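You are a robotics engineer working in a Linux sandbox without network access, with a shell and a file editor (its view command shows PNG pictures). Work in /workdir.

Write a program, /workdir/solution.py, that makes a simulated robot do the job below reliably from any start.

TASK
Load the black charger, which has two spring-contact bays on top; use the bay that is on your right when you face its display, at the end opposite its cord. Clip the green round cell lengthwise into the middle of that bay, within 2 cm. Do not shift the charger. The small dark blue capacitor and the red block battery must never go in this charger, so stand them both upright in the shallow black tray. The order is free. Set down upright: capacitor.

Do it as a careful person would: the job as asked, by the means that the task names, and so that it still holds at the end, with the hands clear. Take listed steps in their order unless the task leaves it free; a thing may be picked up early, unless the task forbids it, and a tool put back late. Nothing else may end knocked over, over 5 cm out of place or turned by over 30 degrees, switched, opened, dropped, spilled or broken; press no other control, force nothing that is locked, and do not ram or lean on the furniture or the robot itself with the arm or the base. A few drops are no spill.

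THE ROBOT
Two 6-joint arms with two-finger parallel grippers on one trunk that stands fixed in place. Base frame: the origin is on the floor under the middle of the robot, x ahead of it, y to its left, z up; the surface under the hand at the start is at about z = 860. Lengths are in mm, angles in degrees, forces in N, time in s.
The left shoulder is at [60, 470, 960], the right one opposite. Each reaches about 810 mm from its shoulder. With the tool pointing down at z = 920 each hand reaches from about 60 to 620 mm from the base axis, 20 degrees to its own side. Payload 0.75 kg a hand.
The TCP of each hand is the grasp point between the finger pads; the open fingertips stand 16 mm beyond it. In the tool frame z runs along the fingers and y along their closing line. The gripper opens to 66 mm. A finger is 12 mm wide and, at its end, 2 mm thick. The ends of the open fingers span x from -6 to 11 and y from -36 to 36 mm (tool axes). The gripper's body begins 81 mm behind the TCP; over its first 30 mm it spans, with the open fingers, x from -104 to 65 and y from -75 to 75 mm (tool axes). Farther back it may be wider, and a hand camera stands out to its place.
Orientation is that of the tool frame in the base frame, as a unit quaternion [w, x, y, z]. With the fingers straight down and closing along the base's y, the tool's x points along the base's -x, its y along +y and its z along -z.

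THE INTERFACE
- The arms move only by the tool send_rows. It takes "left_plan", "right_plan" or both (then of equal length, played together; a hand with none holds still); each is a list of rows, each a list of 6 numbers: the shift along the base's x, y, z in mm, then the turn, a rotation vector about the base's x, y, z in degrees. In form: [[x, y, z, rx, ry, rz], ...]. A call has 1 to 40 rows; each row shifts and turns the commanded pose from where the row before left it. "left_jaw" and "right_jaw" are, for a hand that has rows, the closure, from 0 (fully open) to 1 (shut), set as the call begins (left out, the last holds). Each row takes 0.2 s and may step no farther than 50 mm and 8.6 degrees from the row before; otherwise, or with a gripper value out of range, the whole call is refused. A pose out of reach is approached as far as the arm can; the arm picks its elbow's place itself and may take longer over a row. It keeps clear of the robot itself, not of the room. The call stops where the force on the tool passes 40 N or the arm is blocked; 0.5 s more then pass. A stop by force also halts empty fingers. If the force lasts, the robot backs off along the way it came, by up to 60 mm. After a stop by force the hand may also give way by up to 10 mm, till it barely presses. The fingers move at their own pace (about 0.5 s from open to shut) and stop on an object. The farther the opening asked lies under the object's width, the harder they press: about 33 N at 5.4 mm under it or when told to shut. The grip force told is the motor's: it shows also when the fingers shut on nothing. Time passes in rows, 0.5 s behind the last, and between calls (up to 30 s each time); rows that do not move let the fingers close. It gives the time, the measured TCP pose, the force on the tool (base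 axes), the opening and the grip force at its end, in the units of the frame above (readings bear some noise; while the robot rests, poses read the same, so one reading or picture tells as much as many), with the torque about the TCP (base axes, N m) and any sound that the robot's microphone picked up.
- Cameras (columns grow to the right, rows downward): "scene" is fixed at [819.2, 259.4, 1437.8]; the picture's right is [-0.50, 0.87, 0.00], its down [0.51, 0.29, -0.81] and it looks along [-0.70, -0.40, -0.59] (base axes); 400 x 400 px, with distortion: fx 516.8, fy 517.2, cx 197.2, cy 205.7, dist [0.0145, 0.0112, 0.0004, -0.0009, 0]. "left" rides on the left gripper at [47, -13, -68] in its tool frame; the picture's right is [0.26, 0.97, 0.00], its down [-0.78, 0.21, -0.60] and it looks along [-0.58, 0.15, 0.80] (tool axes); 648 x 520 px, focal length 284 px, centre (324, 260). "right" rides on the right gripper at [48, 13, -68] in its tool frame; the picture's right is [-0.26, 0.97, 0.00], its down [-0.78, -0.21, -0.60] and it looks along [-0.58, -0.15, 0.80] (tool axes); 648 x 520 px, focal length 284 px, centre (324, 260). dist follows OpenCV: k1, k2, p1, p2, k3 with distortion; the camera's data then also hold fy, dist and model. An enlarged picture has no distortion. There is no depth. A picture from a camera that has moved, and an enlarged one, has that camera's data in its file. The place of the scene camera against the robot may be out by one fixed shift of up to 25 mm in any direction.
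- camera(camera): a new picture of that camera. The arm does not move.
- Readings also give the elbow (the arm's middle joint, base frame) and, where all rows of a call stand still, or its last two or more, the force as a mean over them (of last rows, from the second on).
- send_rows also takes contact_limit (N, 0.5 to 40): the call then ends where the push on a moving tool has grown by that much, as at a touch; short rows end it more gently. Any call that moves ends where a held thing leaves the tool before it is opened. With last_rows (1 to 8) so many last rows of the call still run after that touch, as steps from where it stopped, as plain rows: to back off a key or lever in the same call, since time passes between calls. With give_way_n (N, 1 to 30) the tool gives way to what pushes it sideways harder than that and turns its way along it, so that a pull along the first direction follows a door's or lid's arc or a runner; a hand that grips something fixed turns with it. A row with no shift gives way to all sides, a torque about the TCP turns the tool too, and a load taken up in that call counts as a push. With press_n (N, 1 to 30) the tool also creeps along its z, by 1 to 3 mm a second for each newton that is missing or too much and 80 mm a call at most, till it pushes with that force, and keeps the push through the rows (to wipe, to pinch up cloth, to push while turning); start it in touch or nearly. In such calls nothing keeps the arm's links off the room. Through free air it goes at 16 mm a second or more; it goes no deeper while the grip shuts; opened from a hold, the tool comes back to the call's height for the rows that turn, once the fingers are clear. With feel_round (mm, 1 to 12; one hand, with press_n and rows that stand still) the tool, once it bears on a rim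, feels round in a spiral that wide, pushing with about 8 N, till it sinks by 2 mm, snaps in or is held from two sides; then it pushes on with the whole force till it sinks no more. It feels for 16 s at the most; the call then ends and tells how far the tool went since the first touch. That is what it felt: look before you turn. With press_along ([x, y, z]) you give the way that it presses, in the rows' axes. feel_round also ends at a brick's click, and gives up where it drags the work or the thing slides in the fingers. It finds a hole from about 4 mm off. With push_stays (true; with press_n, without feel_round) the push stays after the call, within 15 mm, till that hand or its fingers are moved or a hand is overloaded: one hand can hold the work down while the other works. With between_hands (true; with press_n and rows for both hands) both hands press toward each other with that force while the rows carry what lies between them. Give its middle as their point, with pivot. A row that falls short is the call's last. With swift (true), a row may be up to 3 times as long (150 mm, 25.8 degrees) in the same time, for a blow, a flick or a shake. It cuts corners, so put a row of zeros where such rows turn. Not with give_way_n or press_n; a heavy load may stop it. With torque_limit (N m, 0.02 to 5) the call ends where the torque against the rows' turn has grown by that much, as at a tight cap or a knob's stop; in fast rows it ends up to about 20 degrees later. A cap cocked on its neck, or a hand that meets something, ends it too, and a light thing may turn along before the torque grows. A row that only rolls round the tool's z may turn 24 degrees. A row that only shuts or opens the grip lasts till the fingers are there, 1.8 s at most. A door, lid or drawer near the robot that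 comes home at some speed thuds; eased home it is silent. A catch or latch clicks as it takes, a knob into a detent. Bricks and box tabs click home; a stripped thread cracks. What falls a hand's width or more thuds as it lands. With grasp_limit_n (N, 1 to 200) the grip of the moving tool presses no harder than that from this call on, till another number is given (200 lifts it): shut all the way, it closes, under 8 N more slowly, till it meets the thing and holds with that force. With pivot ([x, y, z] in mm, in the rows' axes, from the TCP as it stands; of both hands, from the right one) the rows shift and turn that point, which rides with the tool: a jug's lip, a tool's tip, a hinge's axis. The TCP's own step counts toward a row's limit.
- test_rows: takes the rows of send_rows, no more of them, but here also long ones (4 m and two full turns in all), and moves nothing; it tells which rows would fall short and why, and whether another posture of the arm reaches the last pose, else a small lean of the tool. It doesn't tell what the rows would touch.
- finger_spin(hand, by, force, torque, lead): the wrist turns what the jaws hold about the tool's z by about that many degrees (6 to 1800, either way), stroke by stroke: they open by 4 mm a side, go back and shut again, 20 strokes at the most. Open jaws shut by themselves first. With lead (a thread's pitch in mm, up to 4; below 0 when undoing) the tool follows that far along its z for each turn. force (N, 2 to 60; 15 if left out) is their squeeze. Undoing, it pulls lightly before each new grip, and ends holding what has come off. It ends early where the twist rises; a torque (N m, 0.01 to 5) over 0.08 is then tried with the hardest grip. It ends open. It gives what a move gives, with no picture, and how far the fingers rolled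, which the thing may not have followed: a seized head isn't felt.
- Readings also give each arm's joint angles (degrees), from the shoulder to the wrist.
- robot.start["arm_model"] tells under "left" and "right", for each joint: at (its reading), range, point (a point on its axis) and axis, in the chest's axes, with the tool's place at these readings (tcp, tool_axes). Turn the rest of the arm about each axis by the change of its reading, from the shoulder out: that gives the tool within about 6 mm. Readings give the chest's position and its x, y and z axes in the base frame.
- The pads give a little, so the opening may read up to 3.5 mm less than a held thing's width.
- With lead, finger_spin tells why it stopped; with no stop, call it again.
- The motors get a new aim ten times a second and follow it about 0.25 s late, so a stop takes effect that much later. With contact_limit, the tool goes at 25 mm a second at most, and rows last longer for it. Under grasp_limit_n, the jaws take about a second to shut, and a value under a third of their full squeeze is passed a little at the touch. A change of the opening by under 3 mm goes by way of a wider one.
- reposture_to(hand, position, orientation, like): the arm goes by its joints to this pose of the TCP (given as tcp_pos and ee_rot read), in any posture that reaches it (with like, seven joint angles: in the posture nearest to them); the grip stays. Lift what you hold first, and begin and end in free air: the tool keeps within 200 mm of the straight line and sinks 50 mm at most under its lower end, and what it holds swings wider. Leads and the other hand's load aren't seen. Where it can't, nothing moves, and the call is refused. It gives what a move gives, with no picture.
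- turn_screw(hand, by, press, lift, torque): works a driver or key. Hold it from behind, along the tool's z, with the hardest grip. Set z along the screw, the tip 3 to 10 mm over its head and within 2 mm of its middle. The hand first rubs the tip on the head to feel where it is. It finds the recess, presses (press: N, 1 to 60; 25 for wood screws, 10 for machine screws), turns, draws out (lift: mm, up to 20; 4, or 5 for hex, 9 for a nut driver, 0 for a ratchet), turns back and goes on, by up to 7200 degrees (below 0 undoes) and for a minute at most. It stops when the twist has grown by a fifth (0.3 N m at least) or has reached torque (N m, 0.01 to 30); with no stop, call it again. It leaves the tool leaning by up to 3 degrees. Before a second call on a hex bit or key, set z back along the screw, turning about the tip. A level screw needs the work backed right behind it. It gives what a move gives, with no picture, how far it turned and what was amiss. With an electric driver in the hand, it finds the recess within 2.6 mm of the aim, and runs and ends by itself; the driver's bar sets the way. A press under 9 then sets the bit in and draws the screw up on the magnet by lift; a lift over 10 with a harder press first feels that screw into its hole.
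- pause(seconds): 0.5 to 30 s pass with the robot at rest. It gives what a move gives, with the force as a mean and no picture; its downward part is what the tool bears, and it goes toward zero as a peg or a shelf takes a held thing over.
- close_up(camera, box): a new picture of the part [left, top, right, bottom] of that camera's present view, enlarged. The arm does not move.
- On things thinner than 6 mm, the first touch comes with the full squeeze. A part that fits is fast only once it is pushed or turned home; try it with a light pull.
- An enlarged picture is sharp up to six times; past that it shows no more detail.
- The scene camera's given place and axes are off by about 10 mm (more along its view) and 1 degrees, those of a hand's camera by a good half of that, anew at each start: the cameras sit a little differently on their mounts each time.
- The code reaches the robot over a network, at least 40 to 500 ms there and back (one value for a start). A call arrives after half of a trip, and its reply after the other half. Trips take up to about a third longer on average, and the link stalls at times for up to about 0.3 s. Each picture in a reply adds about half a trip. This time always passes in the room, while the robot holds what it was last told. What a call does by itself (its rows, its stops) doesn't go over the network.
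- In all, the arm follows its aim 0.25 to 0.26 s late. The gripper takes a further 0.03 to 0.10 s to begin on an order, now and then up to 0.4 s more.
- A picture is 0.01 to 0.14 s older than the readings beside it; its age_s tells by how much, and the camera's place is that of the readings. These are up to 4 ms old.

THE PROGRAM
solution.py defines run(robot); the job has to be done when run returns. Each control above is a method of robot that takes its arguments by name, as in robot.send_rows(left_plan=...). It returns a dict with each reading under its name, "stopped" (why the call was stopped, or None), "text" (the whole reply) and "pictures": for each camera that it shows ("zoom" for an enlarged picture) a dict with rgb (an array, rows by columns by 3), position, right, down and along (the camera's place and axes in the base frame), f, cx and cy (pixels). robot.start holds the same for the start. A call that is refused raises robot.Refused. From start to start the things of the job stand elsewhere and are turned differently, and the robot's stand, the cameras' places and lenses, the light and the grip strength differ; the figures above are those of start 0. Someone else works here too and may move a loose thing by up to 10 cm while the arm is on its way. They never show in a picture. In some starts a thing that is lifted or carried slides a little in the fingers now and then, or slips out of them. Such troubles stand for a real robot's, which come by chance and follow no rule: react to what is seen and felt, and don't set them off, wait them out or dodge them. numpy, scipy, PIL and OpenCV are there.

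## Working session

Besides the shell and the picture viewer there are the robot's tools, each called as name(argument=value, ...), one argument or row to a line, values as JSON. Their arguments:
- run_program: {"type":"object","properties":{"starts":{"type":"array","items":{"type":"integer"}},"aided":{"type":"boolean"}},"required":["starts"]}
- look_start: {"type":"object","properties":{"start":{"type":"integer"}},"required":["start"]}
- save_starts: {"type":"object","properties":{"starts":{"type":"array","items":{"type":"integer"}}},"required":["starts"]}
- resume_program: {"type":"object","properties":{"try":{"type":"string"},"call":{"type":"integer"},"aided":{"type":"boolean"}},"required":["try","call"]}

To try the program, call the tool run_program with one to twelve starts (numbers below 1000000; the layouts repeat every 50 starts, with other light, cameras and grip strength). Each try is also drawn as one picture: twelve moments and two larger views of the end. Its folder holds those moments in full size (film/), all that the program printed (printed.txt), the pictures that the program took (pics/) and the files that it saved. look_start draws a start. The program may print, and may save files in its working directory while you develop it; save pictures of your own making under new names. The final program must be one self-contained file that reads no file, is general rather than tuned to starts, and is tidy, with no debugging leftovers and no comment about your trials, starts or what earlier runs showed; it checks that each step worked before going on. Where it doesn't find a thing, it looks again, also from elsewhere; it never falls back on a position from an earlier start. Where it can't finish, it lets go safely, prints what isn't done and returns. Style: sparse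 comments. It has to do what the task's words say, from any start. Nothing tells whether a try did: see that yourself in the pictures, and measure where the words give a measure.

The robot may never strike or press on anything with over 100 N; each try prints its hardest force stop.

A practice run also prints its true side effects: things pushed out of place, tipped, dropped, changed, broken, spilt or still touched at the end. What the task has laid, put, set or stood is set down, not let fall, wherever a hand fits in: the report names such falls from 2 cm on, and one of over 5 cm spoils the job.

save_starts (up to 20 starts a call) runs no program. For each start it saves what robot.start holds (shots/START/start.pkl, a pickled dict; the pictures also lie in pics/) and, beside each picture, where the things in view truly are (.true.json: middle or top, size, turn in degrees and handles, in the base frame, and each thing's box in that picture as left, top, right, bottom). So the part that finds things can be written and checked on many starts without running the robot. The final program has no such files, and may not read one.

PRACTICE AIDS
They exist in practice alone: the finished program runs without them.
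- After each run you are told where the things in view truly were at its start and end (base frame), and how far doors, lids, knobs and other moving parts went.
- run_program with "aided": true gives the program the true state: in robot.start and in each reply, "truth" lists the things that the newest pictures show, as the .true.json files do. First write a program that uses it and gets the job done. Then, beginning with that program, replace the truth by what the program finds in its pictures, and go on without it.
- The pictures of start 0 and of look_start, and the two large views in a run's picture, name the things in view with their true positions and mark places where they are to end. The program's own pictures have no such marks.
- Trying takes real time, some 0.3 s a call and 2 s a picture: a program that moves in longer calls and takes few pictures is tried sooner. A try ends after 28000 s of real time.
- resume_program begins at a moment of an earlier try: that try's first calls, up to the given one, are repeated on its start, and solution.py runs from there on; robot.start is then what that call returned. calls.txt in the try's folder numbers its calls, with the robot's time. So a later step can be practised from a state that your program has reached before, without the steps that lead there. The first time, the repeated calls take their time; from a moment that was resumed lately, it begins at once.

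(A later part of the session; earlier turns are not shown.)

```bash
cd /workdir && sed -n 1,20p solution.py && echo ... && sed -n 1329,1631p solution.py
```

```text
"""Clips the green cell into the charger's right bay and stands the capacitor and the block battery in the tray."""
import functools
import itertools

import cv2
import numpy as np
from scipy.spatial.transform import Rotation

X, Y, Z = np.eye(3)
TABLE = 860.0
HANDS = ("left", "right")


class Trouble(Exception):
    pass


# ---------------------------------------------------------------- geometry

def unit(v):
...
# ---------------------------------------------------------------- the job

ROUNDS, ATTEMPTS = 5, 5


class Job:
    def __init__(self, robot):
        self.room, self.troubled = Room(robot), False
        self.done = dict.fromkeys(self.room.things, False)

    def fixture_for(self, thing):
        return self.room.charger if isinstance(thing, Cell) else self.room.tray

    def over_bay(self, thing):
        """Whether it is the cell, lying plus to plus along the right bay, clipped in or not."""
        charger = self.room.charger
        offset = (thing.pose.p - charger.seated.p) @ charger.pose.R
        aligned = angle_between(thing.pose.R[:, 2], charger.seated.R[:, 2]) < 25
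        return isinstance(thing, Cell) and aligned and np.all(np.abs(offset) < (5, 7, 10))

    def rise(self, cell):
        """How far the cell's higher end stands above its seat."""
        return cell.pose.p[2] + 22 * abs(cell.pose.R[2, 2]) - self.room.charger.seated.p[2]

    def arrived(self, thing):
        if isinstance(thing, Cell):
            return thing.clipped and self.over_bay(thing) and self.rise(thing) < 7
        return thing.set_down and thing.upright and self.room.tray.covers(thing.pose.p, -10)

    def inspect(self, thing):
        room, fixture = self.room, self.fixture_for(thing)
        if thing.pose is None or not fixture.covers(thing.pose.p):
            room.search(thing)
            if not fixture.covers(thing.pose.p, 15):
                return
        arm = room.busy
        near = arm and np.linalg.norm(arm.tip.p - thing.pose.p) < 140
        if near and room.sight(arm, fixture, fixture.pose.p) and room.spot(arm, thing):
            return
        arm = room.nearest_arm(fixture.pose.p)
        for yaw in (0, -70, 65):
            if room.view_fixture(arm, fixture, fixture.pose.p, yaw, 185) and room.spot(arm, thing):
                return
        room.find_fixture(arm, fixture)
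        room.search(thing)

    def confirm(self, arm, thing, grasp, within, with_others=False):
        """The tip pose for a grasp after a new look, or None if the thing isn't where it was."""
        room, before = self.room, thing.pose
        view = room.look(arm)
        if not room.spot(arm, thing, view):
            room.search(thing)
            return None
        if with_others:
            room.spot_others(arm, thing, view)
        planner = Planner(room, thing)
        tip, _ = planner.best(arm, planner.here(), grasp.pose, grasp.opening)
        stayed = np.linalg.norm(thing.pose.p - before.p) < within
        return tip if tip and stayed and angle_between(tip.R[:, 1], arm.tip.R[:, 1]) < 25 else None

    def reach(self, thing):
        """Puts an open hand round the thing, looking twice on the way; returns hand, grasp and the site to go to."""
        room = self.room
        for _ in range(6):
            arm, grasp, tip, site = Planner(room, thing).plan()
            thing.approaches.append(tip.R)
            room.travel(arm, arm.backed(tip, 75))
            tip = self.confirm(arm, thing, grasp, 18, with_others=True)
            if tip is None:
                continue
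            clear = thing.pose(thing.body)[:, 2].max() + 9 - tip.p[2]
            arm.move(arm.backed(tip, clear), **arm.jaw(grasp.opening))
            tip = self.confirm(arm, thing, grasp, 6)
            if tip is not None:
                # Should this grasp fail, another is preferred next time.
                thing.approaches += [tip.R] * 3
                arm.settle(arm.backed(tip, clear), 1.5, 3, vertical=0.3)
                arm.move(tip, speed=50)
                arm.settle(tip, 1.3, 3)
                return arm, grasp, site
        raise Trouble(f"the {thing.name} never showed twice in the same place")

    def take(self, thing):
        arm, grasp, site = self.reach(thing)
        arm.grip(0, rows=3)
        if abs(arm.opening + 1.2 - grasp.width) > 3.5:
            raise Trouble(f"the fingers closed to {arm.opening:.0f} mm on the {thing.name}")
        self.touched(arm)
        held = arm.tip.inverse() @ thing.pose
        arm.load, arm.held = thing, Pose(held.p * [1, 0, 1], held.R)
        thing.approaches, thing.presses = [], 0
        thing.felt_home = thing.clipped = thing.set_down = False
        arm.move(arm.above(arm.tip, 15), speed=60)
        self.check_hold(arm)
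        return arm, site

    def check_hold(self, arm):
        """Makes sure that the load is still between the fingers, and measures how it sits there."""
        room, thing, fits = self.room, arm.load, []
        if arm.opening < 8:
            raise Trouble(f"the {thing.name} slipped out of the fingers")
        view = room.look(arm)
        for slide in (0, 7, 14, 20):
            guess = arm.held.moved(-slide * arm.tip.R[2] * [1, 0, 1])
            close = room.zoom(view, arm.tip(guess(thing.body)), 12, at_load=True)
            close.pose = arm.mount
            fit = fit_edges(close, guess, thing.edges, [4, 0.7, 4, 2, 8, 2], [5, 3, 1.5, 1])
            fits.append((fit.share * (fit.count > 12) - slide / 150, fit.pose))
            if fits[-1][0] > 0.85:
                break
        score, pose = max(fits, key=lambda fit: fit[0])
        if score > 0.6:
            arm.held = pose
        return view

    def target(self, arm, site):
        planner = Planner(self.room, arm.load)
        site = site if site.kind == "bench" else planner.goal()
        for tilt in (0, 5, -5):
            tip, _ = planner.best(arm, site, arm.held.moved(degrees=Y * tilt).inverse(), arm.opening + 6)
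            if tip is not None:
                return planner, tip
        raise Trouble(f"the {arm.name} hand can't set the {arm.load.name} down as it holds it")

    def carry(self, arm, site):
        """Brings the load over a site and checks both; returns the tip pose that leaves it there."""
        room, fixture = self.room, self.fixture_for(arm.load)
        (planner, tip), found = self.target(arm, site), site.kind == "bench"
        for _ in range(4):
            first, last, bend = planner.route(arm, arm.held, tip)
            path = arm.line(arm.q, first, 80)
            arm.play(path + arm.line(path[-1], last, 100, bend))
            there = site.kind != "bench" and room.sight(arm, fixture, fixture.pose.p) or found
            if not there:
                arm.move(arm.above(arm.tip, 30), speed=80)
                there = room.sight(arm, fixture, fixture.pose.p)
            if not there:
                room.find_fixture(arm, fixture)
                found = True
            room.spot_others(arm, arm.load, self.check_hold(arm))
            before, (planner, tip) = tip, self.target(arm, site)
            if there and np.linalg.norm(tip.p - before.p) < 12 and angle_between(tip.R[:, 0], before.R[:, 0]) < 20:
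                return tip
        raise Trouble(f"the place for the {arm.load.name} keeps changing")

    def deliver(self, arm, site):
        thing, tip = arm.load, self.carry(arm, site)
        if site.kind == "bay":
            # The plus end has to be down in the bay before it slides up to its contact.
            hover, *steps = (tip.moved(self.room.charger.pose.R @ (0, y, z))
                             for y, z in ((-2, 7), (-1, 2.5), (-0.5, -0.5), (2.6, -1)))
            arm.move(hover, speed=50)
            arm.settle(hover, 0.8, 5, vertical=0.2)
            for step in steps:
                arm.move(step, speed=30)
        else:
            arm.move(tip.moved(Z * 9), speed=60)
            arm.settle(tip.moved(Z * 9), 2.5, 2, vertical=0.3)
            arm.move(tip.moved(-Z * 2.5), speed=30)
        thing.pose, thing.set_down = arm.tip @ arm.held, True
        thing.relays += site.kind == "bench"
        self.let_go(arm, 5 if site.kind == "bay" else 10)

    def touched(self, arm):
        for fixture in (self.room.charger, self.room.tray):
            if fixture.covers(arm.tip.p, 20):
                self.room.unsettle(fixture)

    def let_go(self, arm, gap):
        arm.load = None
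        self.touched(arm)
        arm.grip(arm.opening + gap, rows=2)
        arm.move(arm.backed(arm.tip, 32), speed=60)
        arm.move(arm.backed(arm.tip, 35), **arm.jaw(FULL_OPENING))

    def see_in_bay(self, arm, cell):
        room = self.room
        if not (room.sight(arm, room.charger, room.charger.pose.p) and room.spot(arm, cell) and self.over_bay(cell)):
            raise Trouble("the cell doesn't show in the bay")

    def press(self, cell):
        """Pushes both ends of the cell down, the higher one first, with a fingertip on either side of its back."""
        room, felt_before = self.room, cell.felt_home
        arm, middle = Planner(room, cell).plan_press()
        hold = room.charger.seated.inverse() @ middle
        room.travel(arm, arm.backed(middle, 60))
        self.see_in_bay(arm, cell)
        seated, slope = room.charger.seated, cell.pose.R[2, 2]
        high = seated.R[:, 2] * np.copysign(1, slope)
        pushes = [(high, np.clip(cell.pose.p[2] + 14 * abs(slope) - seated.p[2], 0, 9)), (-high, 0)]
        cell.felt_home = all([self.push_home(arm, (seated @ hold).moved(14 * end), -end, rise) for end, rise in pushes])
        cell.clipped = cell.felt_home and felt_before
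        arm.move(arm.backed(middle, 60), **arm.jaw(FULL_OPENING))
        self.see_in_bay(arm, cell)
        cell.clipped |= cell.felt_home and self.rise(cell) < 3.3

    def push_home(self, arm, home, inward, rise):
        """Pushes harder and harder, and towards the cell's middle; tells whether the tips came to rest at `home`."""
        arm.move(home.moved(Z * 15), speed=60, **arm.jaw(STRADDLE))
        arm.settle(home.moved(Z * 15), 1.0, 4, vertical=0.2)
        path = arm.line(arm.q, home.moved(Z * rise), 30)
        try:
            arm.play(path)
            for force in range(4, 20, 3):
                rise = min(rise, max(arm.tip.p[2] - home.p[2], 0))
                path += arm.line(path[-1], home.moved(Z * rise), 60)[-1:]
                arm.play(path[-1:] * 2, push=force * (0.25 * inward - Z), aimed=path[-2])
                if arm.tip.p[2] < home.p[2] + 1.5 or arm.opening > STRADDLE + 3.5:
                    break
            left = arm.tip.p[2] - home.p[2]
            arm.relax(path[-1])
        except Trouble:
            left = arm.tip.p[2] - home.p[2]
        self.touched(arm)
        arm.move(arm.above(arm.tip, home.p[2] + 16 - arm.tip.p[2]), speed=40, **arm.jaw(STRADDLE + 7))
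        return -3.5 < left < 1.5

    def recover(self):
        arm = self.room.busy
        if arm is None:
            return
        arm.send([np.zeros(6)] * 2)
        if arm.load and arm.opening > 8:
            try:
                return self.deliver(arm, Planner(self.room, arm.load).bench())
            except Trouble as trouble:
                print(trouble)
            arm.send([np.zeros(6)] * 2)
        if arm.load and arm.opening > 8:
            self.lower_load(arm)
        if arm.tip.p[2] < CRUISE - 15:
            self.let_go(arm, 8)
        arm.load = None

    def lower_load(self, arm):
        room, pose = self.room, arm.tip @ arm.held
        floor = max([TABLE] + [fixture.floor for fixture in (room.tray, room.charger) if fixture.covers(pose.p)])
        arm.move(arm.tip.moved(Z * (floor - 2 - arm.load.bottom(pose))), speed=30)

    def attempt(self, step, *arguments):
        """Clears up any earlier trouble, then runs a step; tells whether that went through."""
        try:
            if self.troubled:
                self.recover()
            self.troubled = False
            step(*arguments)
            return True
        except Exception as trouble:
            print(trouble)
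            # A failed recovery is repeated only while something is still held.
            self.troubled = not self.troubled or any(arm.load for arm in self.room.arms)
            return False

    def check(self, thing):
        self.done[thing] = False
        self.inspect(thing)
        self.done[thing] = self.arrived(thing)

    def worth_pressing(self, cell):
        """A cell on top of the spring's tab is laid anew at once, one on top of the plus contact after one press."""
        on_tab, on_contact = self.room.charger.pose.inverse()(cell.pose.p)[1] < -3, cell.pose.R[2, 2] > 0.05
        limit = 3 if cell.felt_home else 0 if on_tab else 1 if on_contact else 2
        return self.over_bay(cell) and cell.presses < limit

    def advance(self, thing):
        if self.worth_pressing(thing):
            thing.presses += 1
            self.press(thing)
        else:
            self.deliver(*self.take(thing))

    def finish(self, thing):
        """Works on a thing until a look shows it where it belongs; tells whether the first look already did."""
        for count in range(ATTEMPTS + 1):
            if not self.attempt(self.check, thing):
                break
            if self.done[thing]:
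                return count == 0
            if count < ATTEMPTS:
                self.attempt(self.advance, thing)
        return False

    def survey(self):
        self.room.calibrate()
        for thing in self.room.things[::-1]:
            self.attempt(self.room.search, thing)

    def work(self):
        """Goes over the three things till a whole round finds nothing to do; a failed round starts from scratch."""
        for _ in range(ROUNDS):
            surveyed = all(self.done.values()) or self.attempt(self.survey)
            if surveyed and all([self.finish(thing) for thing in self.room.things]):
                break


def run(robot):
    job = Job(robot)
    job.work()
    for _ in range(2):
        if job.room.busy:
            job.attempt(job.room.park, job.room.busy)
    for thing, done in job.done.items():
        print(f"{'Done' if done else 'NOT done'}: the {thing.name} in the {job.fixture_for(thing).name}")
```

```bash
cd /workdir && ls -d */ && ls -dt */* | head -40
```

```text
__pycache__/
dev/
pics/
runs/
shots/
src/
start0/
__pycache__/solution.cpython-313.pyc
runs/060_start120833
runs/060_start120105
runs/060_start120627
runs/060_start120314
runs/060_start120001
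runs/060_start120209
runs/060_start120419
runs/060_start120936
runs/060_start120730
runs/060_start121042
runs/060_start121146
runs/060_start120523
pics/show.png
runs/059_start110917
runs/059_start110545
runs/059_start110010
runs/059_start110206
runs/059_start110849
runs/059_start110647
runs/059_start110112
runs/059_start110320
runs/059_start111031
runs/059_start110403
runs/059_start110748
runs/059_start111138
dev/final_v5.py
dev/src_v13
runs/058_start100043
runs/058_start92106
runs/058_start100040
runs/058_start100044
runs/058_start100025
runs/058_start92520
runs/058_start100041
runs/058_start100039
runs/057_start92210
runs/057_start92312
src/60_room.py
runs/056_start100012
```

```bash
cd /workdir && for d in runs/059_* runs/060_*; do echo "== $d"; cat $d/printed.txt; done; ls runs/060_start120833
```

```text
== runs/059_start110010
Done: the battery in the tray
Done: the capacitor in the tray
Done: the cell in the charger
== runs/059_start110112
Done: the battery in the tray
Done: the capacitor in the tray
Done: the cell in the charger
== runs/059_start110206
Done: the battery in the tray
Done: the capacitor in the tray
Done: the cell in the charger
== runs/059_start110320
Done: the battery in the tray
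Done: the capacitor in the tray
Done: the cell in the charger
== runs/059_start110403
Done: the battery in the tray
Done: the capacitor in the tray
Done: the cell in the charger
== runs/059_start110545
Done: the battery in the tray
Done: the capacitor in the tray
Done: the cell in the charger
== runs/059_start110647
Done: the battery in the tray
Done: the capacitor in the tray
Done: the cell in the charger
== runs/059_start110748
Done: the battery in the tray
Done: the capacitor in the tray
Done: the cell in the charger
== runs/059_start110849
Done: the battery in the tray
Done: the capacitor in the tray
Done: the cell in the charger
== runs/059_start110917
Done: the battery in the tray
Done: the capacitor in the tray
Done: the cell in the charger
== runs/059_start111031
Done: the battery in the tray
Done: the capacitor in the tray
Done: the cell in the charger
== runs/059_start111138
Done: the battery in the tray
Done: the capacitor in the tray
Done: the cell in the charger
== runs/060_start120001
Done: the battery in the tray
Done: the capacitor in the tray
Done: the cell in the charger
== runs/060_start120105
Done: the battery in the tray
Done: the capacitor in the tray
Done: the cell in the charger
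== runs/060_start120209
Done: the battery in the tray
Done: the capacitor in the tray
Done: the cell in the charger
== runs/060_start120314
Done: the battery in the tray
Done: the capacitor in the tray
Done: the cell in the charger
== runs/060_start120419
Done: the battery in the tray
Done: the capacitor in the tray
Done: the cell in the charger
== runs/060_start120523
Done: the battery in the tray
Done: the capacitor in the tray
Done: the cell in the charger
== runs/060_start120627
Done: the battery in the tray
Done: the capacitor in the tray
Done: the cell in the charger
== runs/060_start120730
Done: the battery in the tray
Done: the capacitor in the tray
Done: the cell in the charger
== runs/060_start120833
Done: the battery in the tray
Done: the capacitor in the tray
Done: the cell in the charger
== runs/060_start120936
Done: the battery in the tray
Done: the capacitor in the tray
Done: the cell in the charger
== runs/060_start121042
Done: the battery in the tray
Done: the capacitor in the tray
Done: the cell in the charger
== runs/060_start121146
Done: the battery in the tray
Done: the capacitor in the tray
Done: the cell in the charger
calls.txt
film
film.png
pics
printed.txt
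solution.py
```

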